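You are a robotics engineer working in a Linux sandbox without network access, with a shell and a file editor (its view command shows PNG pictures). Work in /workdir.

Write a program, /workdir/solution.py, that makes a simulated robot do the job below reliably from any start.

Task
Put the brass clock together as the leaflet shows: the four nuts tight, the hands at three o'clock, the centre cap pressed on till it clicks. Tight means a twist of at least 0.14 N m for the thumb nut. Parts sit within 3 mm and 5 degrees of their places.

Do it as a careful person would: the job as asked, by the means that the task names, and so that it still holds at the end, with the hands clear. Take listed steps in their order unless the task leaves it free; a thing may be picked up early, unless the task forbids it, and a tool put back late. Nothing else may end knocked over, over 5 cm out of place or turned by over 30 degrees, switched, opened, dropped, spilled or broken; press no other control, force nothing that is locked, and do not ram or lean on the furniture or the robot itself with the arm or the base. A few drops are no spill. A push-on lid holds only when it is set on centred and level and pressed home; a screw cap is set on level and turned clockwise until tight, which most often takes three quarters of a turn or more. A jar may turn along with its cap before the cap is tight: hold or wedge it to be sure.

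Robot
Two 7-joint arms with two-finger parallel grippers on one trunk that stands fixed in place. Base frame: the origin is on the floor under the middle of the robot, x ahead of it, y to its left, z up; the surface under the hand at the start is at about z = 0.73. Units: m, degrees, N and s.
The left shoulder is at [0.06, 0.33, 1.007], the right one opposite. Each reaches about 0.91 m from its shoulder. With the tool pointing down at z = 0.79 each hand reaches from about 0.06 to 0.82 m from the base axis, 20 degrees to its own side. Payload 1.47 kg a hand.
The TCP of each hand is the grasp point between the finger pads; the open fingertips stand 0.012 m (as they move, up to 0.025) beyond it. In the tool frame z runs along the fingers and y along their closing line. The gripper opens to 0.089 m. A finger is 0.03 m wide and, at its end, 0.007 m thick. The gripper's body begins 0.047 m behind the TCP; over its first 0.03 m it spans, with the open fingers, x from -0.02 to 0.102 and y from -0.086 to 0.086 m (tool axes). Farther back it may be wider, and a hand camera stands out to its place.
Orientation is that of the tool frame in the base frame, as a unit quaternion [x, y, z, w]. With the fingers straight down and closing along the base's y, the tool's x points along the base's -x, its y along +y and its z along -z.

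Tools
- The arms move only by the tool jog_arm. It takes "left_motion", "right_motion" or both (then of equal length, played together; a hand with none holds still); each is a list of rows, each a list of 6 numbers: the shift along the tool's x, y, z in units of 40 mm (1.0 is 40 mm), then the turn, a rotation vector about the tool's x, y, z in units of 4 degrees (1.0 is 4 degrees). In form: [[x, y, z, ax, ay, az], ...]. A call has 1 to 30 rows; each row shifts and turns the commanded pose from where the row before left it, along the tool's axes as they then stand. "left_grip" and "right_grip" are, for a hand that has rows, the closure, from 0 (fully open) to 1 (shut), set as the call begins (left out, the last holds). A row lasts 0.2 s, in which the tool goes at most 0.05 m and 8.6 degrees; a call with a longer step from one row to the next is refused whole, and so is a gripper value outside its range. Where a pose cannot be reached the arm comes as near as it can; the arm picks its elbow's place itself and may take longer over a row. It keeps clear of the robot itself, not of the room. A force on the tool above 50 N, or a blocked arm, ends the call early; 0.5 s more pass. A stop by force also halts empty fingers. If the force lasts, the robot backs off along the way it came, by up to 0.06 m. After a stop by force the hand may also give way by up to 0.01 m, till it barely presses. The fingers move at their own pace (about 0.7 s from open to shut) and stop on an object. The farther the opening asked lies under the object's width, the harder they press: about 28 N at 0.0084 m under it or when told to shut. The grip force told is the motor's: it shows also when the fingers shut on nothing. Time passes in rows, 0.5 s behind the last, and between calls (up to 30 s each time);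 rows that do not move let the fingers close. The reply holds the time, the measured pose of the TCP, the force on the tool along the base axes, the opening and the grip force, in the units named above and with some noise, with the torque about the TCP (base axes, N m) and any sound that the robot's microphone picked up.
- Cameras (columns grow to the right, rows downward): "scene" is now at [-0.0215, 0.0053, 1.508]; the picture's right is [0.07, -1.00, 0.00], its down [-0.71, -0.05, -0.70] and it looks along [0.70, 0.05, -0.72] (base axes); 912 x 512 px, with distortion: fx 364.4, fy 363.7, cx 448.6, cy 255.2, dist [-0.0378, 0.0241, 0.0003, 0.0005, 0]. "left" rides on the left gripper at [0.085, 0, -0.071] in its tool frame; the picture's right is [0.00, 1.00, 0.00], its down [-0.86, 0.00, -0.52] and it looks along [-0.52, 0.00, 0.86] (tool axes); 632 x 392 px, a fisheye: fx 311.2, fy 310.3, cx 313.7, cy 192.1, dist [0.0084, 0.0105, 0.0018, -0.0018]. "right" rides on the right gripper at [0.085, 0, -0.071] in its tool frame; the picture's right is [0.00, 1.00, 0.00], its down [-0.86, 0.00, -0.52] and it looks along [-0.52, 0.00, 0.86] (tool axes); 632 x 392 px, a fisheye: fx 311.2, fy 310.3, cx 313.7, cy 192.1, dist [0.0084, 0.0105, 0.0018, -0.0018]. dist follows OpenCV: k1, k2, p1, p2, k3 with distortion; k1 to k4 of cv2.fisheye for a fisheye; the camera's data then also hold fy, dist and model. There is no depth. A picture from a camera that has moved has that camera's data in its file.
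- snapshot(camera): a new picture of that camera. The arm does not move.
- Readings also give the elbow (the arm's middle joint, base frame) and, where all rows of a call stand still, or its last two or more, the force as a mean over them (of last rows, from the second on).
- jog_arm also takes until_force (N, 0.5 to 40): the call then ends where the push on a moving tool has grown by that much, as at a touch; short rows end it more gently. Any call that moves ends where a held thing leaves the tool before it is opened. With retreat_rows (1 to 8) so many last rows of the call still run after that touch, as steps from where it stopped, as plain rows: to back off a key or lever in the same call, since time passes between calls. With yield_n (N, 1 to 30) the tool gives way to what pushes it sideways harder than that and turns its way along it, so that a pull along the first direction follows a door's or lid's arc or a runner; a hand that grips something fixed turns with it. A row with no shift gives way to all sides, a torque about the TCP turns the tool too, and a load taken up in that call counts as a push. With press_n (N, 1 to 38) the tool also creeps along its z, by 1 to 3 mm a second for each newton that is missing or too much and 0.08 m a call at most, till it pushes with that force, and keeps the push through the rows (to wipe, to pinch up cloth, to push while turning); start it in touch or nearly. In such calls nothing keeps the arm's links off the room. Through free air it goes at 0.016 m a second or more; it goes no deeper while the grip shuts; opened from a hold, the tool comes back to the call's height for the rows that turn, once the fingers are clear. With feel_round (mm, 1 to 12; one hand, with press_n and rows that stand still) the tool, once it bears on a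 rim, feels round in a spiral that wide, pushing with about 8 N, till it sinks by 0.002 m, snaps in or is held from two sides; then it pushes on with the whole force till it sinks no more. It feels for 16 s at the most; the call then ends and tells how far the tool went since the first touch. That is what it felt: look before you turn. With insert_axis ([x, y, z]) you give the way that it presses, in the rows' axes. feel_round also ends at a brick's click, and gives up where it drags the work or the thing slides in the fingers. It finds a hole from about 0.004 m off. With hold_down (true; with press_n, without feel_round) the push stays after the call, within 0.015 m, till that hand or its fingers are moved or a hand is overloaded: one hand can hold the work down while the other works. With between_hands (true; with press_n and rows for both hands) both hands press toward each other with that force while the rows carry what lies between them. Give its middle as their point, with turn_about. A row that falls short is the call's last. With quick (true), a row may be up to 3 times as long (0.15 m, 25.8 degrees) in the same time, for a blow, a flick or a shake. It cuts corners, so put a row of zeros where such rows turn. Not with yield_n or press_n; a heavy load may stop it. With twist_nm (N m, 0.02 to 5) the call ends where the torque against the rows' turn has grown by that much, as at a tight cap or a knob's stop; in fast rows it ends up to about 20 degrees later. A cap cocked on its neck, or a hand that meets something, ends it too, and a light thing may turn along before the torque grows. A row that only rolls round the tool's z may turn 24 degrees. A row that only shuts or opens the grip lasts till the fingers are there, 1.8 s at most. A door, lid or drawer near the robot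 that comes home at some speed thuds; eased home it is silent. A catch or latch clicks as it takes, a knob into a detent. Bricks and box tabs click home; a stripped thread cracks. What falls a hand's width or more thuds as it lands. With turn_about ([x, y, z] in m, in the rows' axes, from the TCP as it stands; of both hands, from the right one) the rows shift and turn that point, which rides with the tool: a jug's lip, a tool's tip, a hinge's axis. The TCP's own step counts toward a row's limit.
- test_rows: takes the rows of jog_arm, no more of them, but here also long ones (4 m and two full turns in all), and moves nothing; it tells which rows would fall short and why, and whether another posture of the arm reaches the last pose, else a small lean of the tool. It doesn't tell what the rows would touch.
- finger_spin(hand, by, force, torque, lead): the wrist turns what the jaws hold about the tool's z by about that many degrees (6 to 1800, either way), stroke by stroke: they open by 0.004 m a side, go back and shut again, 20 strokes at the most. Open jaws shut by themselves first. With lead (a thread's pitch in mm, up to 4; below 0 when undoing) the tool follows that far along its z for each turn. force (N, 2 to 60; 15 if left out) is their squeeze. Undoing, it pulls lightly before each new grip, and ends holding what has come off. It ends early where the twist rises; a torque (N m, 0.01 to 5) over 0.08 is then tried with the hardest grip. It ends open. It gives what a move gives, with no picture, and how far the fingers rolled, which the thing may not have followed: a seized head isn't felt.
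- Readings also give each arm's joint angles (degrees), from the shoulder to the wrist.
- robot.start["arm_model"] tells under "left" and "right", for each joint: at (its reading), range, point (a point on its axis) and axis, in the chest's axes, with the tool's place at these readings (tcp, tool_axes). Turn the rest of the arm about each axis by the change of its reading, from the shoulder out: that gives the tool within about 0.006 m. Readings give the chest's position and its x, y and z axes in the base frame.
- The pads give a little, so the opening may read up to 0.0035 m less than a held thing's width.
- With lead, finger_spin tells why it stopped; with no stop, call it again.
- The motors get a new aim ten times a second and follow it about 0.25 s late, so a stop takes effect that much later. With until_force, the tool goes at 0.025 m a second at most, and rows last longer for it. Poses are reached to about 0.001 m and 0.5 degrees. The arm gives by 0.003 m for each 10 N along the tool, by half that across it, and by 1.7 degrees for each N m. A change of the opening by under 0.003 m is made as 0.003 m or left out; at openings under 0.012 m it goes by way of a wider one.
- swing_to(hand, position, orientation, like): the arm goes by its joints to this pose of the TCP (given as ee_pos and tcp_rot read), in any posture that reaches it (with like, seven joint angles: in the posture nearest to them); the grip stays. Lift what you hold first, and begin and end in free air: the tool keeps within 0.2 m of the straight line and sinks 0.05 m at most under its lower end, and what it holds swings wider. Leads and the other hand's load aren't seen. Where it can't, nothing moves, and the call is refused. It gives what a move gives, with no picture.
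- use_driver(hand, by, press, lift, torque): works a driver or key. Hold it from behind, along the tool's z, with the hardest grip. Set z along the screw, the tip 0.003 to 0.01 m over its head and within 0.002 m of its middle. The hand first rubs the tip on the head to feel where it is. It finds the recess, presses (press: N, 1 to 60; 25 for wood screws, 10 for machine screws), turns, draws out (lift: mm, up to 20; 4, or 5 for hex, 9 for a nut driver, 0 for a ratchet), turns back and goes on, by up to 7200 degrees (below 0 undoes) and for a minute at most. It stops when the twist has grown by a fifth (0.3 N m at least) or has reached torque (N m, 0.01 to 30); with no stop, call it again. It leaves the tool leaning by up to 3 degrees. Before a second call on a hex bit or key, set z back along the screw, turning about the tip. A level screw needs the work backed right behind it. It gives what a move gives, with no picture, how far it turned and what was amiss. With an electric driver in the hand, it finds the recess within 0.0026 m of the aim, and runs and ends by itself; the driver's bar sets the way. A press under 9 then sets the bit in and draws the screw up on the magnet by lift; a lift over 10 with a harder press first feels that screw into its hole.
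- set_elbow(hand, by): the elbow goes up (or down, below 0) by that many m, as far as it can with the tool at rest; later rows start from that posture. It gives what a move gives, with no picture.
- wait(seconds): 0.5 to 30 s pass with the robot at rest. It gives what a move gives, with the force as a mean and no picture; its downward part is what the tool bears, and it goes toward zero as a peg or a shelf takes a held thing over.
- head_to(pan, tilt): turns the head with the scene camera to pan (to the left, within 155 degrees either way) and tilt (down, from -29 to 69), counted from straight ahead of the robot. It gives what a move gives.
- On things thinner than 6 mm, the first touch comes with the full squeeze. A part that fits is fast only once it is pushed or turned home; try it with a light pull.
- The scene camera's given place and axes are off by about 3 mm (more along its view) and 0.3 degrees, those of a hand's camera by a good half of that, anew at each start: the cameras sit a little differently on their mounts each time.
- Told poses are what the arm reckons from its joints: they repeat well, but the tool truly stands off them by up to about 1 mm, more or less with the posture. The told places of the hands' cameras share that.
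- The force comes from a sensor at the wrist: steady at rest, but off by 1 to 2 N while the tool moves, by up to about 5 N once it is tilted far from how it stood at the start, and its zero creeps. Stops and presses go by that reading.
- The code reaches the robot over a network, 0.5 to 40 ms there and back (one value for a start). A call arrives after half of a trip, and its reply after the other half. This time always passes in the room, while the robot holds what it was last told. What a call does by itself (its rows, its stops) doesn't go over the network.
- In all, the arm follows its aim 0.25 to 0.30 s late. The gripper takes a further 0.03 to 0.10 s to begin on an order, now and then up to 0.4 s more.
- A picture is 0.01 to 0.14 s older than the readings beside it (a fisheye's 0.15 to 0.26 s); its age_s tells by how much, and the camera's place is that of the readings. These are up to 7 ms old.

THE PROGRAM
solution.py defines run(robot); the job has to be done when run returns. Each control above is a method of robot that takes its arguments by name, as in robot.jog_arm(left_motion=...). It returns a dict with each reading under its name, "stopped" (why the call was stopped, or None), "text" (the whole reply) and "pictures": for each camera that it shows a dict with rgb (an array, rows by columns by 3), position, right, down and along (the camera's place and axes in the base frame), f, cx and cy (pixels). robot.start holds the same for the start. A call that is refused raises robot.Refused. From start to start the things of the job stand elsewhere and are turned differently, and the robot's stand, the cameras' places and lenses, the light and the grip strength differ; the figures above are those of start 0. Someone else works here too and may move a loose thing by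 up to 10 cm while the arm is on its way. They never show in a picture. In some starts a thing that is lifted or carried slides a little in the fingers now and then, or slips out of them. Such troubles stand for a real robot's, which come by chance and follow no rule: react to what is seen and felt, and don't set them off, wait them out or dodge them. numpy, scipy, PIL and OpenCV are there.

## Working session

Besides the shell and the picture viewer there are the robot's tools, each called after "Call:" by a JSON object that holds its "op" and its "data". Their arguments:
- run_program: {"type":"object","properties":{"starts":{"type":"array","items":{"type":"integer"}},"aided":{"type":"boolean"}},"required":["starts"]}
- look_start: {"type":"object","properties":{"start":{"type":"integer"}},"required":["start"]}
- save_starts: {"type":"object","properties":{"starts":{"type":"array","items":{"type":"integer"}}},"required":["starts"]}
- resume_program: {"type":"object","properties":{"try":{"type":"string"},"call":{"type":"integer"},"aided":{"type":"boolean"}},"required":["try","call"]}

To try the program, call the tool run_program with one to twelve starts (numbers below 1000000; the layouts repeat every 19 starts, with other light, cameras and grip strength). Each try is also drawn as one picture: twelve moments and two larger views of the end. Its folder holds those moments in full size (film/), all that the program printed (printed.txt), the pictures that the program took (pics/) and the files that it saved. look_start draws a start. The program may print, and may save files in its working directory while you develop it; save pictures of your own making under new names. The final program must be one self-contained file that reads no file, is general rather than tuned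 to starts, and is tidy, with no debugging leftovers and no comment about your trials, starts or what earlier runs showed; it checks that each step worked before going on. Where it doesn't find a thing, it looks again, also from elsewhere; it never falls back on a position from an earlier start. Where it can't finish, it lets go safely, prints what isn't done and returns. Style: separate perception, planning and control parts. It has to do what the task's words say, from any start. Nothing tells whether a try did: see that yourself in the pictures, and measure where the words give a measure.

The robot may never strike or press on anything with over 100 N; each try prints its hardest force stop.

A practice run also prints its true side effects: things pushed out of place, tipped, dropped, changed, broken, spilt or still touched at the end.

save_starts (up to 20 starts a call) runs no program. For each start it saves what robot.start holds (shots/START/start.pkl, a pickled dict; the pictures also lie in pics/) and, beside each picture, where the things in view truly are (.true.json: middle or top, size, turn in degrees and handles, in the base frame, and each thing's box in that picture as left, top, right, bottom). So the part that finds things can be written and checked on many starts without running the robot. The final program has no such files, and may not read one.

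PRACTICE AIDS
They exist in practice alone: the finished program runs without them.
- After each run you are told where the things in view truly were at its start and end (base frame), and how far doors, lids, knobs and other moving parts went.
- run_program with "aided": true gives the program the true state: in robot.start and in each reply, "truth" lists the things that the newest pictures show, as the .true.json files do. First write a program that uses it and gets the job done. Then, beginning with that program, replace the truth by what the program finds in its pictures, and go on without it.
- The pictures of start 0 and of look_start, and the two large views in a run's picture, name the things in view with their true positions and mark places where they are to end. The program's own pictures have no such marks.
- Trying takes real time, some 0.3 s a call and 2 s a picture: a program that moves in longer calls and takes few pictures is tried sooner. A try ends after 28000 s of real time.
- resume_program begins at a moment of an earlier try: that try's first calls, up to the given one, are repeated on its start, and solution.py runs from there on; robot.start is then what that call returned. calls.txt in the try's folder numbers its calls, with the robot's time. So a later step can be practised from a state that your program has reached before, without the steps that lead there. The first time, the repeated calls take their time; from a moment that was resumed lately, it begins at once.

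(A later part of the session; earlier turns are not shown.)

```bash
cd /workdir; cat dev/src/g_job.py | head -330
```

```text
# =============================================================================
# The job: finding things, handling them, and the leaflet's steps
# =============================================================================

# The least share of a thing's edges that must be borne out for it to count as seen:
GLIMPSED = 0.3                    # from afar, or half hidden
FOUND = 0.45                      # among other parts
CLEAR = 0.55                      # by itself, from close over it
PLAIN = 0.75                      # a flat part that may lie anyhow

NUT_TORQUE = 0.2                  # N m
TRIES = 14


class Lookout:
    """Finds the things and keeps the bench's picture of them true."""
    SURVEY_SPOTS = (("left", (560, 80, 970)), ("left", (550, 300, 970)), ("right", (560, -250, 970)))

    def __init__(self, rig):
        self.rig, self.bench, self.overviews = rig, rig.bench, 0

    def overview(self):
        """Pictures that together show the whole table; from other spots each time."""
        shift = ([0, 0, 0], [-50, -40, 0], [-50, 40, 0])[self.overviews % 3]
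        self.overviews += 1
        views = [self.rig.look_ahead(self.rig.arms[side], np.add(spot, shift)) for side, spot in self.SURVEY_SPOTS]
        self.bench.table = TableTop(views)
        return views

    def survey(self):
        """Looks over the whole table and finds every loose thing on it."""
        bench, views, taken = self.bench, self.overview(), []
        for thing in (*bench.trays, bench.clock, bench.front, bench.dial, bench.cap):
            level, riders = thing.pose[2, 3], bench.riders(thing)
            fit = locate(thing, riders, views, np.r_[BENCH_MIDDLE, level], BENCH_RADIUS,
                         free_places(bench.table, thing, taken))
            note("survey", thing.name, fit)  #dev
            if fit.support < GLIMPSED:
                raise Setback(f"the {thing.name} is not to be seen")
            thing.put(at_height(fit.pose, level))
            if thing is bench.front:
                bench.stand.put(thing.pose)
                riders = [bench.stand]
            taken += [footprint(found) for found in (thing, *riders)]

    def find(self, thing):
        """Looks for a thing that is not where it was: twice near there, and after that all over the table."""
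        bench, tray = self.bench, thing.carrier
        thing.misses.append(thing.pose)
        last_seen = thing.misses[0][:3, 3]
        views = self.overview()
        views.append(self.rig.look_ahead(self.rig.arms[best_placed(last_seen)],
                                         [np.clip(last_seen[0] - 130, 440, 640), last_seen[1], 910]))
        if tray in bench.trays:
            fit = self.seek(tray, views, tray.pose[:3, 3], 130)
            if fit.support > CLEAR and gap(fit.pose, tray.pose) > 6:
                return tray.put(fit.pose)
        middle, span = (last_seen[:2], 130) if len(thing.misses) < 3 else (BENCH_MIDDLE, BENCH_RADIUS)
        surfaces = [(None, TABLE_Z + thing.base)]
        if thing is bench.front:
            surfaces.append((None, bench.stand.pose[2, 3]))
        elif thing in bench.parts:
            surfaces += [(tray, tray.pose[2, 3]) for tray in bench.trays]
        fits = [(self.seek(thing, views, np.r_[middle, level], span, tray), tray) for tray, level in surfaces]
        fit, tray = max(fits, key=lambda entry: entry[0].support)
        note("find", thing.name, *[f for f, _ in fits], "was", thing.pose)  #dev
        doubtful = thing.fallen or fit.support < CLEAR or len(thing.misses) > 1
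        if doubtful and thing in bench.may_topple and self.find_fallen(thing, fit):
            return
        if fit.support > (CLEAR if thing in bench.parts else GLIMPSED):
            thing.put(fit.pose, tray)
            thing.fallen = False

    def find_fallen(self, part, standing):
        """Looks for a part that may have fallen over; `standing` is its best fit if not.  Tells whether it was seen."""
        tries = len(part.misses)
        if standing.support > CLEAR and tries % 2:
            fit, _ = self.examine(part, standing.pose[:3, 3], 150, standing.pose)
        else:
            fit, _ = self.examine(part, part.misses[0][:3, 3] + (tries > 2) * 150 * heading(70 * tries), 150)
        if fit.support < GLIMPSED:
            return False
        fit, views = self.examine(part, part.shape.middle(fit.pose), 25, fit.pose)
        elsewhere = max(PLAIN if part.flat and tries < 4 else CLEAR, standing.support - 0.1)
        if fit.support < (CLEAR if gap(fit.pose, standing.pose) < 25 else elsewhere):
            return False
        pose = right_way_round(part, fit.pose, views, self.bench.near(fit.pose[:3, 3], 125, but=[part]))
        level = self.bench.level_at(part.shape.middle(pose))
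        part.fallen = tilt_of(pose) > (4 if part.shape is DIAL else 11 if part.flat else 8)
        pose = shifted(pose, np.clip(self.bench.depth_of(part.shape, pose) - 1.5, 0, 3) * UP)
        part.put(pose if part.fallen else upright(*pose[:2, 3], level, yaw_of(pose)))
        note("  found", part.name, part.pose)  #dev
        return True

    def examine(self, part, point, span, *guesses):
        """The likeliest fit, at any tilt, of a part within the span of the point, and the three views it rests on."""
        bench, arm = self.bench, self.rig.arms[best_placed(point)]
        ahead, point = bearing(point - SHOULDERS[arm.side]), np.r_[point[:2], max(point[2], TABLE_Z + 20)]
        views = [self.rig.look_at(arm, tool_axes(ahead + yaw, lean), point, FULL_OPENING, off_fingers).shadeless()
                 for yaw, lean, off_fingers in ((-70, 0, 25), (70, 0, 25), (0, 35, 18))]
        others = bench.near(point, span + 100, but=[part, bench.stand])
        fits = [fit for level in sorted({TABLE_Z, *(level for _, level in bench.tops())})
                for fit in locate_fallen(part, views, np.r_[point[:2], level], span,
                                         landing_places(bench, part, level), others)]
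        fits += [refine_fallen(part, guess, views, others) for guess in guesses]
        fit = likeliest_fallen(bench, part, fits, views, others) if fits else Fit(part.pose, 0.0, 0)
        note("  examined", part.name, fit, "middle", part.shape.middle(fit.pose), "heading %.0f" % bearing(fit.pose[:3, 2]))  #dev
        return fit, views

    def seek(self, thing, views, centre, span, tray=None):
        """The likeliest place for the thing on a tray, or on the table, that no other thing takes up."""
        bench, riders = self.bench, self.bench.riders(thing)
        own = [thing, tray, *riders] + [bench.stand] * (thing is bench.front)
        taken = [footprint(other) for other in bench.things if other not in own and not isinstance(other.carrier, Arm)]
        taken += [pose[None, :2, 3] for pose in thing.misses[1:]]
        fit = locate(thing, riders, views, centre, span, free_places(bench.table, thing, taken, tray))
        return replace(fit, pose=at_height(fit.pose, centre[2]))

    def calibrate(self, side):
        """Finds how the camera sits on the hand, by rolling it over the back plate."""
        arm, clock, views = self.rig.arms[side], self.bench.clock, []
        for lean in (0, 6, 12, 18, 24, 30):
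            axes = tool_axes(bearing(clock.pose[:3, 3] - SHOULDERS[side]), lean)
            tool = frame(axes, clock.pose[:3, 3] + axes[:, 2] * (SAFE_Z + 30 - clock.pose[2, 3]) / axes[2, 2])
            if spare_reach(side, tool) > 5:
                break
        self.rig.travel(arm, tool, FULL_OPENING)
        for roll in (120, -240, 120):
            arm.roll(roll)
            views.append(arm.look())
        for view in views:
            view.tool = view.told @ inverse(arm.mount)
        fix, fits = calibrate(views, clock)
        note("calibrated", side, fix[:3, 3], turn_vector(fix), *fits)  #dev
        if min(fit.support for fit in fits) < FOUND:
            raise Missing(clock)
        arm.fix, arm.calibrated = fix, True
        clock.put(fits[-1].pose)

    def find_clock(self, views):
        """Measures the clock's pose in the views, the newest last."""
        bench, clock = self.bench, self.bench.clock
        marks = [part for part in (bench.front, bench.dial) if part.carrier is clock]
        others = bench.fitted(but=marks)
        whole = replace(clock,
                        shape=Shape(Placed(BACK_PLATE, np.eye(4)), *(Placed(part.shape, part.place) for part in marks)))
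        fit = sight(whole, views[-1], 12, others)
        if len(views) > 1 and gap(fit.pose, clock.pose) < 2:
            fit = refine(whole.shape, at_height(fit.pose, clock.pose[2, 3]), views, level_freedom(clock, 0.4), others,
                         reaches=(1.5,))
            fit = refine(whole.shape, fit.pose, views[-1:], [1, 1, 0, 0, 0, 1], others, reaches=(1.5,))
        note("  clock", fit, (fit.pose - clock.pose)[:3, 3])  #dev
        if fit.support < FOUND:
            raise Missing(clock)
        clock.put(upright(*fit.pose[:2, 3], TABLE_Z + BACK_HEIGHT, yaw_of(fit.pose)))
        clock.misses.clear()

    def views_of(self, part, yaws=(0, 45, -45)):
        """Views of a part on the clock, from one side after another; the clock's pose is renewed with each."""
        for yaw in yaws:
            if yaw is None:
                view = self.rig.look(self.rig.arm_over(part))
            else:
                arm = self.rig.arm_over(part) or self.rig.arms[best_placed(part.pose[:3, 3])]
                view = self.rig.look_at(arm, tool_axes(yaw), part.pose[:3, 3], FULL_OPENING)
            self.find_clock([view])
            yield view

    def check_seat(self, part, leeway=None):
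        """Makes sure that the part is down on its seat.  One that has caught higher up is to be taken again."""
        for view in self.views_of(part, [None] * bool(self.rig.arm_over(part)) + [0, 45, -45]):
            fit = sight_on_seat(part, view, self.bench.fitted(but=[part]))
            note("  seated", fit.support, fit.count, inverse(part.pose) @ fit.pose)  #dev
            if fit.support > GLIMPSED and abs(fit.pose[2, 3] - part.pose[2, 3]) < (leeway or part.leeway):
                return
        if fit.support > CLEAR and part not in self.bench.nuts:
            part.put(fit.pose)
            raise Setback(f"the {part.name} has caught over its seat")
        raise Missing(part)

    def measure_turns(self, parts, yaws):
        """Measures how far the parts are turned on their pins."""
        for view in self.views_of(parts[0], yaws):
            fits = [sight_turn(part, view, self.bench.fitted(but=[part])) for part in parts]
            for part, fit in zip(parts, fits):  #dev
                note("  turn", part.name, fit.support, fit.count, inverse(self.bench.seat_of(part)) @ fit.pose)  #dev
            if min(fit.support for fit in fits) > FOUND:
                for part, fit in zip(parts, fits):
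                    part.place = upright(*part.seat[:3, 3], yaw_of(inverse(self.bench.clock.pose) @ fit.pose))
                return
        raise Setback(f"the {parts[0].name} is not to be seen")

    def follow_in_jaws(self, part, view):
        """Follows a held part that has slid."""
        arm = part.carrier
        part.put(arm.pose @ inverse(view.tool) @ sight_in_jaws(part, view).pose, arm)


class Handler:
    """Takes things, carries them and sets them down."""

    def __init__(self, rig, lookout):
        self.rig, self.bench, self.lookout = rig, rig.bench, lookout

    def take(self, part, plan):
        """Picks the part up as planned."""
        if plan is None:
            raise Missing(part) if part.misses else Setback(f"no arm can carry the {part.name}")
        arm, others, tool = self.rig.arms[plan.side], self.bench.surroundings(part), part.pose @ plan.grasp
        resting, axes = part.pose[2, 3], tool_axes(bearing(tool[:3, 0]), np.clip(lean_of(tool), 0, 40))
        overhead = self.rig.look_at(arm, axes, part.shape.middle(part.pose), plan.opening + 20,
                                    17 + part.shape.radius / 8)
        fit = sight(part, overhead, 12, others)
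        note("take", part.name, plan.side, "yaw %.0f lean %.0f" % (bearing(tool[:3, 0]), lean_of(tool)), fit, (fit.pose - part.pose)[:3, 3])  #dev
        if fit.support < (FOUND if part.fallen else CLEAR):
            raise Missing(part)
        turned = part.keyed and norm(turn_vector(inverse(part.pose) @ fit.pose)) > 20
        part.put(at_height(fit.pose, resting), part.carrier)
        part.misses.clear()
        if turned:
            raise Setback(f"the {part.name} has been turned")
        tool = part.pose @ plan.grasp
        self.rig.reach_down(arm, tool, plan.opening, part.cloud[:, 2].max())
        arm.set_jaws(0)
        gripped = arm.look()
        fit = sight(part, gripped, 6, others)
        if not part.fallen:
            fit = refine(part.shape, at_height(fit.pose, (fit.pose[2, 3] + resting) / 2), [gripped],
                         [1, 1, 0, 0, 0, part.keyed], others, reaches=(1.5,))
        note("  gripped", "w %.1f" % arm.opening, "off", apply(inverse(tool), arm.pose[:3, 3]), "F", arm.force, fit, "moved", (fit.pose - part.pose)[:3, 3])  #dev
        part.origin, part.girth, part.clarity = (part.carrier, part.place), plan.width, fit.support
        if not part.is_held_by(arm.opening) or (fit.support < GLIMPSED and not (part.fallen and part.flat)):
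            raise Missing(part)
        arm.aim = arm.pose
        part.put(fit.pose, arm)
        note("  in hand", apply(part.place, [0, 0, part.grip.height]), "plan", apply(inverse(plan.grasp), [0, 0, part.grip.height]))  #dev

    def let_go(self, arm, part, pose, carrier):
        part.put(pose, carrier)
        arm.set_jaws(part.release_opening)
        if part.fallen and part.flat:
            arm.move(arm.aim @ upright(0, 0, -45), pace=5.0)
        arm.move(shifted(arm.aim, (part.grip.depth + part.shape.top - part.grip.height + 8) * UP), pace=8.0)
        self.rig.rise(arm)

    def set_on_table(self, part, goal):
        arm, tool = part.carrier, goal @ inverse(part.place)
        arm.move(shifted(tool, min(12.0, arm.aim[2, 3] - tool[2, 3]) * UP), pace=15.0)
        arm.feel_down(np.arange(arm.aim[2, 3] - 1, tool[2, 3] - 8, -1.0))
        note("  set down", (arm.pose - tool)[:3, 3], arm.force, "lean %.0f" % lean_of(tool), goal)  #dev
        self.let_go(arm, part, goal, None)

    def carry_to_table(self, part, goal):
        note("park", goal)  #dev
        self.rig.carry(part.carrier, goal @ inverse(part.place))
        self.set_on_table(part, goal)

    def move_off(self, part, avoid, sides=tuple(SHOULDERS)):
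        """Takes a standing part by its usual grip to a bare spot.  Tells whether there was a way to do so."""
        spots = islice(plan_parking(self.bench, part, avoid, sides), 0, 60, 5)
        plan = next(filter(None, (plan_transfer(self.bench, part, spot) for spot in spots)), None)
        if plan is not None:
            self.take(part, plan)
            self.carry_to_table(part, plan.goal)
        return plan is not None

    def put_aside(self, part, avoid, sides=tuple(SHOULDERS)):
        """Brings the part to a bare spot on the table, clear of the points to avoid, in reach of one of those arms."""
        if not isinstance(part.carrier, Arm):
            if not part.fallen and self.move_off(part, avoid, sides):
                return
            self.pick_up(part)
        goal = plan_setting_down(self.bench, part, avoid)
        if goal is None:
            raise Setback(f"there is no room for the {part.name}")
        self.carry_to_table(part, goal)

    def empty_hands(self, but=None):
        """Sets down what is held: on a bare spot, or else where it was taken from."""
        for part in map(self.rig.held_by, self.rig.arms.values()):
            if part not in (None, but):
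                goal = plan_setting_down(self.bench, part, footprint(self.bench.clock))
                carrier, place = part.origin
                self.carry_to_table(part, replace(part, carrier=carrier, place=place).pose if goal is None else goal)

    def pick_up(self, part):
        """Takes a part any way it can be had; first its neighbours, one by one, where they leave the jaws no room."""
        middle = part.shape.middle(part.pose)[:2]
        distances = {other: norm(footprint(other) - middle).min() for other in self.bench.parts
                     if other.carrier in self.bench.trays and other is not part}
        avoid = np.r_[footprint(self.bench.clock), circle(*middle, 0, 60)[0][:, :2]]
        plan = plan_pick_up(self.bench, part)
        for other in sorted(distances, key=distances.get):
            if plan is None and distances[other] < 55 and self.move_off(other, avoid):
                plan = plan_pick_up(self.bench, part)
        self.take(part, plan)

    def stand_up(self, part, avoid):
        """Sets a fallen part on the table, as nearly upright as the wrist can turn it in one go."""
        self.empty_hands(but=part)
        self.put_aside(part, avoid)
        part.fallen = part.flat or tilt_of(part.pose) > 1
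        if part.fallen:
            raise Missing(part)

    def fetch(self, part):
        """Takes the part so that it can go on its seat; by way of the table, if neither arm reaches both ends."""
        bench, seat = self.bench, self.bench.seat_of(part)
        leans = (0,) if part in bench.nuts else None
        plan = plan_transfer(bench, part, seat, leans)
        if plan is None:
            self.put_aside(part, footprint(bench.clock), [best_placed(seat[:3, 3])])
            plan = plan_transfer(bench, part, seat, leans)
        self.take(part, plan)
        part.seat = inverse(bench.clock.pose) @ plan.goal

    def bring_to_pin(self, part):
        """Brings the part to just over its pin, and lines the two up by sight."""
        if part.fallen:
            self.stand_up(part, footprint(self.bench.clock))
        if not isinstance(part.carrier, Arm):
            self.fetch(part)
        arm, seat = part.carrier, self.bench.seat_of(part)
        self.rig.carry(arm, shifted(seat, (part.gates[0] + HEADROOM) * UP) @ inverse(part.place))
        views = [self.rig.look(arm)]
        tool = self.line_up(part, views)
        arm.move(at_height(tool, arm.aim[2, 3]), pace=15.0)
        arm.move(shifted(tool, min(part.gates[0] + 12, arm.aim[2, 3] - tool[2, 3]) * UP), pace=10.0)
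        tool = self.line_up(part, views + [self.rig.look(arm)])
        arm.home_in(shifted(tool, (part.gates[0] + 2.5) * UP), 7.0)
```

```bash
cd /workdir; cat dev/src/g_job.py | tail -n +331
```

```text
    def line_up(self, part, views):
        """The tool's pose with the held part on its seat, as the views show the two."""
        self.lookout.follow_in_jaws(part, views[-1])
        views[-1].load = self.rig.load_of(part.carrier)
        self.lookout.find_clock(views)
        return tool_for(part, self.bench.seat_of(part))

    def height_left(self, part):
        return part.pose[2, 3] - self.bench.seat_of(part)[2, 3]

    def sink(self, part, force):
        """Lowers the held part till it is pushed back with that force.  Gives its height over the seat."""
        arm = part.carrier
        floor = arm.pose[2, 3] - self.height_left(part)
        arm.feel_down(descent(arm.aim[2, 3], floor - 2 - force / 2, [floor + gate for gate in (0, *part.gates)]), force)
        note("  sink", force, (part.pose - self.bench.seat_of(part))[:3, 3], "F", arm.force)  #dev
        return self.height_left(part)

    def lower_on(self, part):
        """Lowers the held part to its seat: lightly, then firmly, and where it has caught, feeling round."""
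        slack = min(min(part.gates) - 1.5, 5.0)
        for radius in (2.5, 2.5, 4.0, None):
            if self.sink(part, 3.0) < min(slack, 1.5) or self.sink(part, 8.0) < slack:
                return
            self.lookout.follow_in_jaws(part, self.rig.look(part.carrier))
            if self.height_left(part) < slack:
                return
            if radius:
                part.carrier.feel_round(radius)
                slack = max(slack, 1.5)
                note("  FEEL", (part.pose - self.bench.seat_of(part))[:3, 3], part.carrier.force)  #dev
        raise Setback(f"the {part.name} does not go on")

    def start_thread(self, nut):
        """Turns the held nut back on its stud, then forward under a light push, till the thread has taken."""
        arm = nut.carrier
        for number in range(4):
            if self.sink(nut, 3.0) > THREAD_LENGTH + 1 and self.sink(nut, 8.0) > THREAD_LENGTH + 1 and number:
                arm.feel_round(2.5)
            arm.roll(-155 - arm.wound)
            start = arm.aim  #dev
            jammed = arm.roll(310, twist_nm=0.1, press_n=4)
            fast = not jammed and arm.held_fast()
            note("  thread", jammed, fast, (arm.pose - start)[:3, 3], arm.force, arm.wound)  #dev
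            if fast:
                return
            arm.roll(-155 - arm.wound)
            arm.move(shifted(arm.aim, 2 * UP))
            arm.roll(-arm.wound)
        raise Setback(f"the thread of {nut.name} does not take")

    def run_down(self, arm, height, opening):
        """Spins the nut between the jaws home.  Tells whether it bore the torque, with the fingers off the plate."""
        for _ in range(6):
            stopped = arm.spin_home(1080, NUT_TORQUE, THREAD_PITCH)
            note("  spin", arm.pose[2, 3] - height, arm.force, arm.wound, arm.opening, arm.reply["text"].split("\n")[-3:])  #dev
            if arm.pose[2, 3] < height - 3:
                arm.set_jaws(opening)
                arm.move(at_height(arm.aim, height + 1))
            elif "torque" in stopped:
                return True
        return False

    def stand_over(self, part, tools, opening):
        """Chooses among tool poses in the part's frame, and looks there.  Gives the arm and the pose."""
        stance = plan_stance([part.pose @ tool for tool in tools], opening,
                             self.bench.near(part.pose[:3, 3], 130, but=[part]))
        if stance is None:
            raise Setback(f"no arm reaches the {part.name}")
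        arm, tool = self.rig.arms[stance[0]], inverse(part.pose) @ stance[1]
        self.lookout.find_clock([self.rig.look_at(arm, stance[1][:3, :3], part.pose[:3, 3], opening + 20)])
        return arm, part.pose @ tool

    def lead(self, part):
        """Turns a part on its pin to where it should point: the anchor by its tube, a hand loosely by its blade."""
        handle, loose = part.handle, part in self.bench.hands
        arm, tool = self.stand_over(part, [grasp_pose(handle, spot, lean) for spot in handle.spots
                                           for lean in handle.leans], 20)
        self.rig.reach_down(arm, tool, 20, part.pose[2, 3] + (2 if loose else part.shape.top))
        arm.set_jaws(handle.width + 1.2 if loose else 0)
        swing = yaw_of(inverse(part.place) @ part.seat)
        swing += 0.8 * np.sign(swing) * loose
        arm.follow([nudged(arm.aim, [0, 0, 0, 0, 0, share * swing], part.pose)
                    for share in np.linspace(0, 1, int(abs(swing) / 2) + 3)], until_force=4.0)
        note("  led", swing, arm.opening, arm.force, arm.reply["stopped"])  #dev
        arm.set_jaws(handle.width + 8)
        part.place = part.seat
        self.rig.rise(arm)

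    def free_hands(self):
        """After a setback: lifts both hands clear.  Gives a part that has slipped out and must be sought, if any."""
        sought = None
        for arm in self.rig.arms.values():
            arm.rest()
            arm.trust_reading()
            part = self.rig.held_by(arm)
            if part is not None and not part.is_held_by(arm.opening):
                note("LOST", part.name, part.pose)  #dev
                sought = None if self.guess_fall(part) else part
                arm.look()  #dev
            elif part is self.bench.clock:
                self.set_on_table(part, upright(*part.pose[:2, 3], TABLE_Z + part.base, yaw_of(part.pose)))
            if self.rig.held_by(arm) is None and arm.aim[2, 3] < SAFE_Z + 20:
                arm.set_jaws(min(arm.opening + JAW_ROOM, FULL_OPENING))
            self.rig.rise(arm, pace=6.0)
        return sought

    def guess_fall(self, part):
        """Reckons where a part that slipped out has come down.  Tells whether that is likely on a peg or its pin."""
        lost = part.pose
        part.carrier, part.place = part.origin
        if part.seat is not None and gap(lost, self.bench.seat_of(part)) < 4:
            part.carrier, part.place = self.bench.clock, part.seat
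            return True
        if gap(lost, part.pose) > 8:
            part.put(upright(*lost[:2, 3], TABLE_Z + part.base, yaw_of(lost)))
        elif part is self.bench.front or (lost[2, 3] < part.pose[2, 3] + 45 and not part.flat and not part.fallen):
            return True
        part.fallen = part in self.bench.may_topple
        return False


class Clockmaker:
    """The leaflet's steps.  Each checks its outcome, and may be begun anew after a setback."""

    def __init__(self, robot):
        self.robot, self.bench = robot, Bench()
        self.rig = Rig(robot, self.bench)
        self.lookout = Lookout(self.rig)
        self.handler = Handler(self.rig, self.lookout)
        self.clicks_before_cap = 0

    def bring_clock_near(self):
        """Moves the back plate to where both arms reach all of it; first the cap, if that lies in the way."""
        bench, clock = self.bench, self.bench.clock
        way = plan_work_spot(bench)
        note("way", *way)  #dev
        if not way:
            return
        poses = [pose for a, b in zip([clock.pose] + way, way) for pose in between(a, b)]
        if isinstance(bench.cap.carrier, Arm) or clock_clearance(poses, footprint(bench.cap)) < 22:
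            swept = np.concatenate([apply(pose, BACK_PLATE.cloud)[::5, :2] for pose in poses])
            (self.handler.stand_up if bench.cap.fallen else self.handler.put_aside)(bench.cap, swept)
        self.handler.take(clock, plan_transfer(bench, clock, way[-1]))
        for pose in [clock.pose] + way:
            clock.carrier.move(shifted(pose, 4 * UP) @ inverse(clock.place), pace=10.0)
        self.handler.set_on_table(clock, way[-1])

    def put_on(self, part):
        if part.carrier is not self.bench.clock:
            self.handler.bring_to_pin(part)
            self.handler.lower_on(part)
            self.handler.let_go(part.carrier, part, self.bench.seat_of(part), self.bench.clock)
        self.lookout.check_seat(part)

    def screw_on(self, nut):
        handler, clock, opening = self.handler, self.bench.clock, nut.release_opening
        grasps = [grasp_pose(nut.grip, spot, 0) for spot in nut.grip.spots]
        height = (self.bench.seat_of(nut) @ grasps[0])[2, 3]
        if nut.carrier is clock:
            self.lookout.check_seat(nut, THREAD_LENGTH + 4)
            arm, tool = handler.stand_over(nut, grasps, opening)
            self.rig.reach_down(arm, shifted(tool, 3 * UP), opening, nut.pose[2, 3] + NUT.top + THREAD_LENGTH)
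        else:
            handler.bring_to_pin(nut)
            handler.start_thread(nut)
            arm = nut.carrier
            nut.put(self.bench.seat_of(nut), clock)
            arm.set_jaws(opening)
            arm.move(at_height(arm.aim, height + THREAD_LENGTH - 1.5))
        tight = handler.run_down(arm, height, opening)
        arm.set_jaws(opening)
        arm.roll(-arm.wound)
        handler.let_go(arm, nut, nut.pose, clock)
        if not tight:
            raise Setback(f"{nut.name} has not come tight")
        self.lookout.check_seat(nut)

    def point(self, parts, yaws):
        """Looks at parts that turn on their pins, and leads one that is off till all point as they should."""
        for allowance in np.linspace(1.7, 3.1, 8):
            self.lookout.measure_turns(parts, yaws)
            astray = [part for part in parts if abs(yaw_of(inverse(part.seat) @ part.place)) > allowance]
            if not astray:
                return
            self.handler.lead(astray[0])
        raise Setback(f"the {astray[0].name} does not stay as it is set")

    def press_cap_on(self):
        """Sets the cap on, and presses on its top with the shut fingertips, harder each time, till it clicks."""
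        cap = self.bench.cap
        if cap.carrier is not self.bench.clock:
            self.clicks_before_cap = self.rig.clicks()
        self.put_on(cap)
        tools = [frame(tool_axes(yaw), (CAP.top + fingertip(0)) * UP) for yaw in range(-180, 180, 15)]
        arm, tool = self.handler.stand_over(cap, tools, 0)
        arm.move(at_height(tool, arm.aim[2, 3]), 0)
        arm.home_in(shifted(tool, 8 * UP), 5.0)
        touched = arm.feel_down(np.arange(tool[2, 3] + 7, tool[2, 3] - 8, -1.0))
        note("  cap top", touched, (arm.pose - tool)[:3, 3])  #dev
        for force in (15, 25, 32, 38):
            if touched and not self.cap_has_clicked():
                arm.push(force)
        arm.move(shifted(arm.aim, 20 * UP), pace=8.0)
        if not self.cap_has_clicked():
            raise Setback("the cap has not clicked")

    def cap_has_clicked(self):
        return self.rig.clicks() > self.clicks_before_cap

    def set_hands(self):
        self.point(self.bench.hands, (-45, 0, 45))

    def check_face(self):
        """Sets right what pressing the cap may have shifted, and makes sure that the cap has stayed fast."""
        if not self.cap_has_clicked():
            self.press_cap_on()
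        self.set_hands()
        if not self.cap_has_clicked():
            raise Setback("the cap has come loose")

    def clear_away(self):
        """Sets down whatever is still held and takes both hands away from the clock."""
        self.handler.free_hands()
        self.handler.empty_hands()
        for arm in self.rig.arms.values():
            self.rig.withdraw(arm)

    def steps(self):
        bench = self.bench

        def fitting(*parts):
            return [(f"put on the {part.name}", partial(self.put_on, part)) for part in parts]

        return [("get the arms ready", self.rig.get_ready),
                ("find the parts", self.lookout.survey),
                ("calibrate the left camera", partial(self.lookout.calibrate, "left")),
                ("bring the back plate near", self.bring_clock_near),
                ("calibrate the right camera", partial(self.lookout.calibrate, "right")),
                *fitting(*bench.wheels, *bench.pillars),
                ("set the anchor straight", partial(self.point, [bench.anchor], (0, 45, -45))),
                *fitting(bench.front),
                *((f"screw on {nut.name}", partial(self.screw_on, nut)) for nut in bench.nuts),
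                *fitting(bench.dial, bench.hour_wheel, *bench.hands),
                ("set the hands to three o'clock", self.set_hands),
                ("press the cap on", self.press_cap_on),
                ("check the hands and the cap", self.check_face)]

    def attempt(self, step):
        """Does the step, mending what goes wrong.  Tells whether it was done."""
        trouble = None
        for _ in range(TRIES):
            try:
                if trouble is not None:
                    sought = self.handler.free_hands() or getattr(trouble, "thing", None)
                    if sought is not None:
                        self.lookout.find(sought)
                step()
                return True
            except (Setback, self.robot.Refused) as error:
                trouble = error
                print("Setback:", error)
                note("SETBACK", error)  #dev
        return False


def run(robot):
    robot = DevRobot(robot)  #dev
    maker = Clockmaker(robot)
    dev_restore(maker)  #dev
    undone = maker.steps()
    undone = dev_steps(maker, undone)  #dev
    try:
        while undone and maker.attempt(undone[0][1]):
            undone.pop(0)
    finally:
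        cleared = maker.attempt(maker.clear_away)
        names = [name for name, _ in undone] + ["take the hands away"] * (not cleared)
        print("Not done: " + "; ".join(names) if names else "The clock is together.")
        note("END", names[:1])  #dev
```

```bash
cd /workdir; cat dev/src/c_kit.py
```

```text
# =============================================================================
# The kit.  The clock's frame: on the back plate's face at the centre pin,
# x toward twelve o'clock.  A part's frame: under its middle.
# =============================================================================

TABLE_Z = 730.0
JAW_ROOM = 7.0                    # by this much the jaws open wider than a part
TRAY_HEIGHT, BACK_HEIGHT, STAND_HEIGHT = 14.0, 16.0, 18.0

BARREL_PIN, MEDIUM_PIN, ESCAPE_PIN, ANCHOR_PIN = (-30.9, 17.55), (12.4, -29.9), (33.6, -9.6), (42.9, 22.0)
WHEEL_PINS = (BARREL_PIN, MEDIUM_PIN, ESCAPE_PIN, ANCHOR_PIN)
STUDS = ((62.0, 58.0), (62.0, -58.0), (-62.0, 58.0), (-62.0, -58.0))
DIAL_FEET = ((44.6, 4.0), (-15.2, 41.6), (-15.2, -41.4))
PIN_TIP, STUD_TIP, CENTRE_SHOULDER, CENTRE_TIP = 48.0, 56.0, 82.0, 90.0
THREAD_LENGTH, THREAD_PITCH = 6.4, 1.0

BACK_PLATE = Shape(
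    Slab(union(oblong(0, 0, 75, 70, 10), disc(72.5, 0, 17)), 95, -6, 0, "top", 4.0),
    *(round_mark(radius, 0, *pin, kind=GOLD_LINE)
      for radius, pin in ((29.7, BARREL_PIN), (26.7, (0, 0)), (23.8, MEDIUM_PIN), (17.2, ESCAPE_PIN))),
    Rod(2.75, 0, CENTRE_SHOULDER, show="sides"), Rod(1.4, CENTRE_SHOULDER, CENTRE_TIP),
    *(Rod(2.05, 0, PIN_TIP - 3, *pin, show="sides") for pin in WHEEL_PINS),
    *(solid for stud in STUDS for solid in (Rod(2.65, 0, 47, *stud, show="sides"), Rod(2.9, 47, 53, *stud, show=""),
                                            Rod(2.1, 53, STUD_TIP, *stud, show="top"))))


def arbor(bore, *solids, bare_from):
    """A wheel on its steel tube."""
    return Shape(Rod(4.55, 0, bare_from, show=""), Rod(4.55, bare_from, 44.9), round_mark(bore, 44.9), *solids)


def numerals(z):
    """The dial's hour ticks and the strokes of its numerals."""
    letters = {"I": [(0, 0)], "V": [(-2, 0), (2, 0)], "X": [(-2, 2), (2, -2)]}
    lines = []
    for hour, word in enumerate("XII I II III IIII V VI VII VIII IX X XI".split()):
        widths = np.array([2.45 if letter == "I" else 4.5 for letter in word])
        middles = np.cumsum(widths) - widths / 2 - widths.sum() / 2
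        strokes = [stroke([50.2, 0, z], [52.6, 0, z], 2)]
        strokes += [stroke([48.1, -middle - top, z], [38.6, -middle - foot, z], 4)
                    for letter, middle in zip(word, middles) for top, foot in letters[letter]]
        lines.append(Edges.joined(strokes).placed(upright(0, 0, 0, -30 * hour)))
    return Drawing(Edges.joined(lines))


def clock_hand(blade, length):
    return Shape(Rod(6.65, 0, 7.5, show="top"), round_mark(3.2, 7.5), round_mark(3.2, 0, facing=-1),
                 Slab(blade, length + 3, 0.4, 1.8, spacing=1.5))


BARREL = arbor(2.3, Rod(29.3, 3.8, 6.5, show="outline"), Rod(24.25, 6.5, 18.8, show="top"), bare_from=18.8)
LARGE_WHEEL = arbor(3.1, Slab(ring(21.5, 26.4), 30, 23, 24.8), Rod(7, 22, 25, show=""),
                    Rod(5.8, 3, 8, show=""), bare_from=25)
MEDIUM_WHEEL = arbor(2.3, Slab(ring(18.55, 23.4), 30, 28.8, 31), Rod(7, 28.5, 31.4, show=""),
                     Rod(6.3, 21.5, 27, show=""), bare_from=31.4)
ESCAPE_WHEEL = arbor(2.3, Slab(ring(11.8, 17.15), 22, 8.8, 12), Rod(6, 28, 33, show=""), bare_from=33)
ANCHOR = arbor(2.3, Slab(union(disc(0, 0, 6.2), disc(-12, 0, 5.75),
                               *(bar((3.2, 0), (11, 14.45 * side), 4.3) for side in (-1, 1)),
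                               *(bar((11, 14.45 * side), (21.6, 19.4 * side), 4.3) for side in (-1, 1))),
                         30, 9.2, 12.2, spacing=1.5), bare_from=12.2)
HOUR_WHEEL = Shape(Rod(15.3, 3.7, 5.4, show="outline"), Rod(6.05, 0, 15.7), round_mark(3.15, 15.7),
                   round_mark(3.15, 0, facing=-1))
PILLAR = Shape(Rod(7.85, 0, 4, show="outline"), Rod(5.6, 4, 42.5, show=""), Rod(7.1, 18, 28, show="sides"),
               Rod(8, 42.5, 45.9, show="top"), round_mark(3.1, 45.9))
NUT = Shape(Rod(7, 0, 3, show=""), Rod(10.25, 3, 12.7, show="top foot"), round_mark(3.1, 12.7))
NUT.lying = Shape(Rod(7, 0, 5, show="foot"), Rod(10.45, 5, 12.7, show="top foot sides"), round_mark(3.1, 12.7),
                  round_mark(2.9, 0, facing=-1))
HOUR_HAND = clock_hand(union(bar((0, 0), (25, 0), 2.5), kite(27.2, 5, 9.8, 4.8)), 38)
MINUTE_HAND = clock_hand(bar((0, 0), (48.4, 0), 2.1), 50)
CAP = Shape(Rod(6.9, 0, 11, show="top foot sides"), Rod(2.5, 11, 13, show=""))

FRONT_PLATE = Shape(
    Slab(cut(union(ring(38.7, 49.9), disc(0, 0, 11.05), disc(76, 0, 11.9), bar((45, 0), (76, 0), 9.5),
                   *(union(disc(x, y, 10.9), bar((0, 0), (x, y), 11.05), bar((0, 0), (x / 2, y / 2), 11.9))
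                     for x, y in STUDS),
                   *(disc(*pin, 8.6) for pin in WHEEL_PINS), disc(26, -24, 10)),
             disc(0, 0, 3.4), *(disc(*stud, 3.2) for stud in STUDS), *(disc(*pin, 2.65) for pin in WHEEL_PINS),
             *(disc(*foot, 2.2) for foot in DIAL_FEET)),
         95, 0.3, 3),
    Rod(6.3, 3, 8, -16, -15, show=""))
DIAL = Shape(Slab(ring(34.8, 54.3), 60, 15.9, 17.5), numerals(17.5),
             *(Rod(2.5, 0, 15.9, *foot, show="") for foot in DIAL_FEET))

WHEEL_SLOTS = ((-48.5, 87), (-48.5, 0.3), (44, 90), (44, -5), (44, -90), (-48.5, -79.5))
PILLAR_SLOTS = tuple((28, 112.5 - 45 * i) for i in range(4))
NUT_SLOTS = tuple((-30, 112.5 - 45 * i) for i in range(4))
HAND_SLOTS = ((-6.5, -71), (-6.5, -112))


def tray(half_x, half_y, pegs):
    return Shape(Slab(oblong(0, 0, half_x, half_y), half_y + 5, -TRAY_HEIGHT, 0, "top", 5.0),
                 *(Rod(2, 0, 11, *peg, show="") for peg in pegs))


WHEEL_TRAY = tray(85, 125, WHEEL_SLOTS)
FITTINGS_TRAY = tray(55, 135, PILLAR_SLOTS + HAND_SLOTS)
STAND = Shape(Slab(oblong(0, 0, 55, 60), 65, -STAND_HEIGHT, -8, "", 5.0))


@dataclass
class Grip:
    """Where the jaws may take a part, in its frame."""
    width: float
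    height: float                 # of the middle of the band that is held
    depth: float                  # of the fingers' lowest corner under that
    spots: tuple = tuple((0.0, 0.0, yaw) for yaw in range(-180, 180, 15))
    leans: tuple = (0, 6, 12, 18, 24, 30)
    deeper: tuple = ()            # more depth for the first of the leans


@dataclass(eq=False)
class Thing:
    """Something on the bench.  It rides on its carrier: a tray, the clock, an arm, or None for the table."""
    name: str
    shape: Shape
    carrier: object = None
    place: np.ndarray = None      # its pose in the carrier's frame
    keyed: bool = False           # whether its turn about the upright matters
    grip: Grip = None
    seat: np.ndarray = None       # its pose in the finished clock
    gates: tuple = ()             # heights over the seat at which it meets a pin's end or a hole
    handle: Grip = None           # where it is led, to turn it on its pin
    leeway: float = 4.5           # how far over its seat it may seem to be, and yet count as seated
    base: float = 0.0             # the height of its frame when it stands on the table
    core: float = 0.0             # how far round its middle it hides the table
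    fallen: bool = False          # whether it has fallen over and is yet to be stood up
    origin: tuple = None          # the carrier and place that it was last taken from
    girth: float = 0.0            # its width where the jaws then took it
    clarity: float = 0.0          # the support with which it was then seen in them
    misses: list = field(default_factory=list)      # where it has since been sought in vain

    @property
    def pose(self):
        return self.place if self.carrier is None else self.carrier.pose @ self.place

    @property
    def flat(self):
        """Whether it is so low that it may come down upside down, and hardly look it."""
        return self.shape.top < 20

    @property
    def release_opening(self):
        """How wide the jaws open to leave it; a tall part that has fallen may have been taken under its wheel."""
        return (2 * self.shape.radius if self.fallen and not self.flat else self.girth or self.grip.width) + JAW_ROOM

    def is_held_by(self, opening):
        """Whether jaws that stand this wide can be holding it."""
        return 0.7 * self.girth < opening < self.girth + 4

    @property
    def cloud(self):
        return apply(self.pose, self.shape.cloud)

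    def put(self, pose, carrier=None):
        self.carrier, self.place = carrier, squared_up(pose if carrier is None else inverse(carrier.pose) @ pose)


class Bench:
    """What is known of the things on the table."""

    def __init__(self):
        def loose(name, shape, base=0.0, **more):
            return Thing(name, shape, None, upright(0, 0, TABLE_Z + base), base=base, **more)

        def wheel(name, shape, slot, pin, band, gates=(PIN_TIP,)):
            return Thing(name, shape, self.wheel_tray, upright(*slot, 0), False, Grip(9, *band),
                         upright(*pin, 0), gates)

        def hand(name, shape, slot, height, yaw, blade):
            return Thing(name, shape, self.fittings_tray, upright(*slot, 0), True,
                         Grip(14, 5, 3.2, ((0, 0, 0), (0, 0, 180))),
                         upright(0, 0, height, yaw), on_centre(height),
                         Grip(blade, 1.1, 1.6, ((33, 0, 0), (33, 0, 180)), (0,)))

        def on_centre(height):
            return CENTRE_TIP - height, CENTRE_SHOULDER - height

        self.wheel_tray = loose("wheel tray", WHEEL_TRAY, TRAY_HEIGHT, keyed=True, core=70)
        self.fittings_tray = loose("fittings tray", FITTINGS_TRAY, TRAY_HEIGHT, keyed=True, core=45)
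        self.trays = [self.wheel_tray, self.fittings_tray]
        self.stand = loose("stand", STAND, STAND_HEIGHT, keyed=True)
        self.clock = loose("back plate", BACK_PLATE, BACK_HEIGHT, keyed=True, grip=Grip(5, 70, 12), core=42)
        self.anchor = Thing("anchor", ANCHOR, self.wheel_tray, upright(*WHEEL_SLOTS[0], 0, -90), True, Grip(9, 35, 10),
                            upright(*ANCHOR_PIN, 0, bearing(np.subtract(ESCAPE_PIN, ANCHOR_PIN))), (PIN_TIP,),
                            Grip(9, 40, 5, leans=(0, 12)))
        self.wheels = [self.anchor,
                       wheel("escape wheel", ESCAPE_WHEEL, WHEEL_SLOTS[1], ESCAPE_PIN, (40, 5)),
                       wheel("barrel", BARREL, WHEEL_SLOTS[2], BARREL_PIN, (34, 11)),
                       wheel("large wheel", LARGE_WHEEL, WHEEL_SLOTS[3], (0, 0), (36, 8.5), on_centre(0)),
                       wheel("medium wheel", MEDIUM_WHEEL, WHEEL_SLOTS[4], MEDIUM_PIN, (39.5, 6))]
        self.pillars = [Thing(f"pillar {i + 1}", PILLAR, self.fittings_tray, upright(*PILLAR_SLOTS[i], 0), False,
                              Grip(15.4, 38, 14), upright(*stud, 0), (STUD_TIP, 49)) for i, stud in enumerate(STUDS)]
        spoke = bearing(STUDS[0])
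        self.front = Thing("front plate", FRONT_PLATE, None, self.stand.pose, True,
                           Grip(11.6, 1.5, 4.5, ((*16.8 * heading(spoke)[:2], spoke),), (25, 29, 33)),
                           upright(0, 0, 46), (*on_centre(46), STUD_TIP - 46, 6, PIN_TIP - 46), leeway=1.5)
        self.nuts = [Thing(f"nut {i + 1}", NUT, self.fittings_tray, upright(*NUT_SLOTS[i], 0), False, Grip(22, 8.3, 4),
                           upright(*stud, 49), (THREAD_LENGTH + 2, THREAD_LENGTH)) for i, stud in enumerate(STUDS)]
        rim = tuple((*43.2 * heading(at)[:2], at + side) for at in range(0, 360, 15) for side in (-90, 90))
        self.dial = loose("dial", DIAL, keyed=True,
                          grip=Grip(21.4, 16.7, 4.5, rim, (0, 6, 12, 24, 30, 36), (0, 2.5, 5.2)),
                          seat=upright(0, 0, 44.5), gates=(4.5,))
        self.hour_wheel = Thing("hour wheel", HOUR_WHEEL, self.wheel_tray, upright(*WHEEL_SLOTS[5], 0), False,
                                Grip(12, 11.5, 4.8), upright(0, 0, 49), on_centre(49))
        self.hands = [hand("hour hand", HOUR_HAND, HAND_SLOTS[0], 65, -90, 9.7),
                      hand("minute hand", MINUTE_HAND, HAND_SLOTS[1], 73, 0, 2.1)]
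        self.cap = loose("cap", CAP, grip=Grip(14, 6.5, 4), seat=upright(0, 0, 81), gates=on_centre(81)[:1])
        self.parts = [*self.wheels, *self.pillars, self.front, *self.nuts, self.dial, self.hour_wheel,
                      *self.hands, self.cap]
        self.things = [*self.trays, self.clock, self.stand, *self.parts]
        self.may_topple = [part for part in self.parts if part is not self.front]
        self.table = None

    def seat_of(self, part):
        return self.clock.pose @ part.seat

    def riders(self, carrier):
        return [thing for thing in self.things if thing.carrier is carrier]

    def tops(self):
        """(thing, height) of the flat tops that a part may come down on."""
        plates = [part for part in (self.front, self.dial) if part.carrier is self.clock and not part.misses]
        return [(top, round(top.pose[2, 3] + top.shape.solids[0].high)) for top in (*self.trays, self.clock, *plates)]

    def level_at(self, points, inset=0.0):
        """The height of the table under the points, or of the highest top that they lie `inset` within."""
        return np.max([np.where(top.shape.solids[0].figure(apply(inverse(top.pose), points)) < -inset, level, TABLE_Z)
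                       for top, level in self.tops()], axis=0)

    def depth_of(self, shape, pose):
        """How far a shape at that pose would reach into the level under it."""
        cloud = apply(pose, shape.cloud)
        return float(np.max(self.level_at(cloud, 3.0) - cloud[:, 2]))

    def fitted(self, but=()):
        """(shape, pose) of the parts on the clock."""
        return [(part.shape, part.pose) for part in self.riders(self.clock) if part not in but]

    def surroundings(self, thing):
        """(shape, pose) of the things that may hide a piece of this one."""
        return self.near(thing.pose[:3, 3], thing.shape.radius + 40, but=[thing, thing.carrier, self.stand])

    def near(self, point, radius, but=()):
        """(shape, pose) of the things that come within the radius of the point, seen from above."""
        return [(thing.shape, thing.pose) for thing in self.things
                if thing not in but and norm(thing.pose[:2, 3] - point[:2]) < radius + thing.shape.radius]


# -----------------------------------------------------------------------------
# The gripper, in the tool's frame
# -----------------------------------------------------------------------------

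FULL_OPENING = 88.9
PAD_WIDTH = 30.0


def fingertip(opening):
    """How far the fingertips stand beyond the TCP."""
    return float(np.interp(opening, [0, 10, 16, 22, 31, 44.5, 65, 89],
                           [24.5, 25.4, 25.4, 25.2, 24.9, 23.9, 20.3, 12.5]))


def gripper_boxes(opening):
    """Boxes, as rows of lowest and highest corner, that hold the gripper."""
    inner, tip = opening / 2, fingertip(opening)
    finger = [[[-15, inner, tip - 40], [15, inner + 7, tip]],
              [[-8, inner + 7, tip - 40], [8, inner + 13, tip - 9]],
              [[-14, inner + 3, tip - 54], [14, inner + 20, tip - 38]],
              [[-14, min(inner + 4, 22), -47], [14, inner + 20, tip - 54]],
              [[-8, inner + 20, tip - 62], [8, inner + 34, tip - 46]],
              [[-8, inner + 20, -78], [8, min(inner + 54, 87), tip - 55]]]
    mirrored = [[[x0, -y1, z0], [x1, -y0, z1]] for (x0, y0, z0), (x1, y1, z1) in finger]
    body = [[[-22, -54, -75], [26, 54, -46]], [[-58, -54, -200], [36, 54, -72]], [[-60, -60, -330], [60, 60, -200]]]
    camera = [[[60, -25, -120], [103, 25, -50]]]
    return np.array(finger + mirrored + body + camera, float)


def overhang(tool):
    """How far the gripper reaches below the TCP."""
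    return -float((gripper_boxes(16) * tool[2, :3]).min(1).sum(1).min())


def clearance(tool, opening, points):
    """The least distance, up to 8, from the gripper to the points."""
    (low, high), local = gripper_boxes(opening).swapaxes(0, 1), apply(inverse(tool), points)
    local = local[np.all((local > low.min(0) - 8) & (local < high.max(0) + 8), axis=1), None]
    return float(norm(np.maximum(np.maximum(low - local, local - high), 0)).min(initial=8))
```

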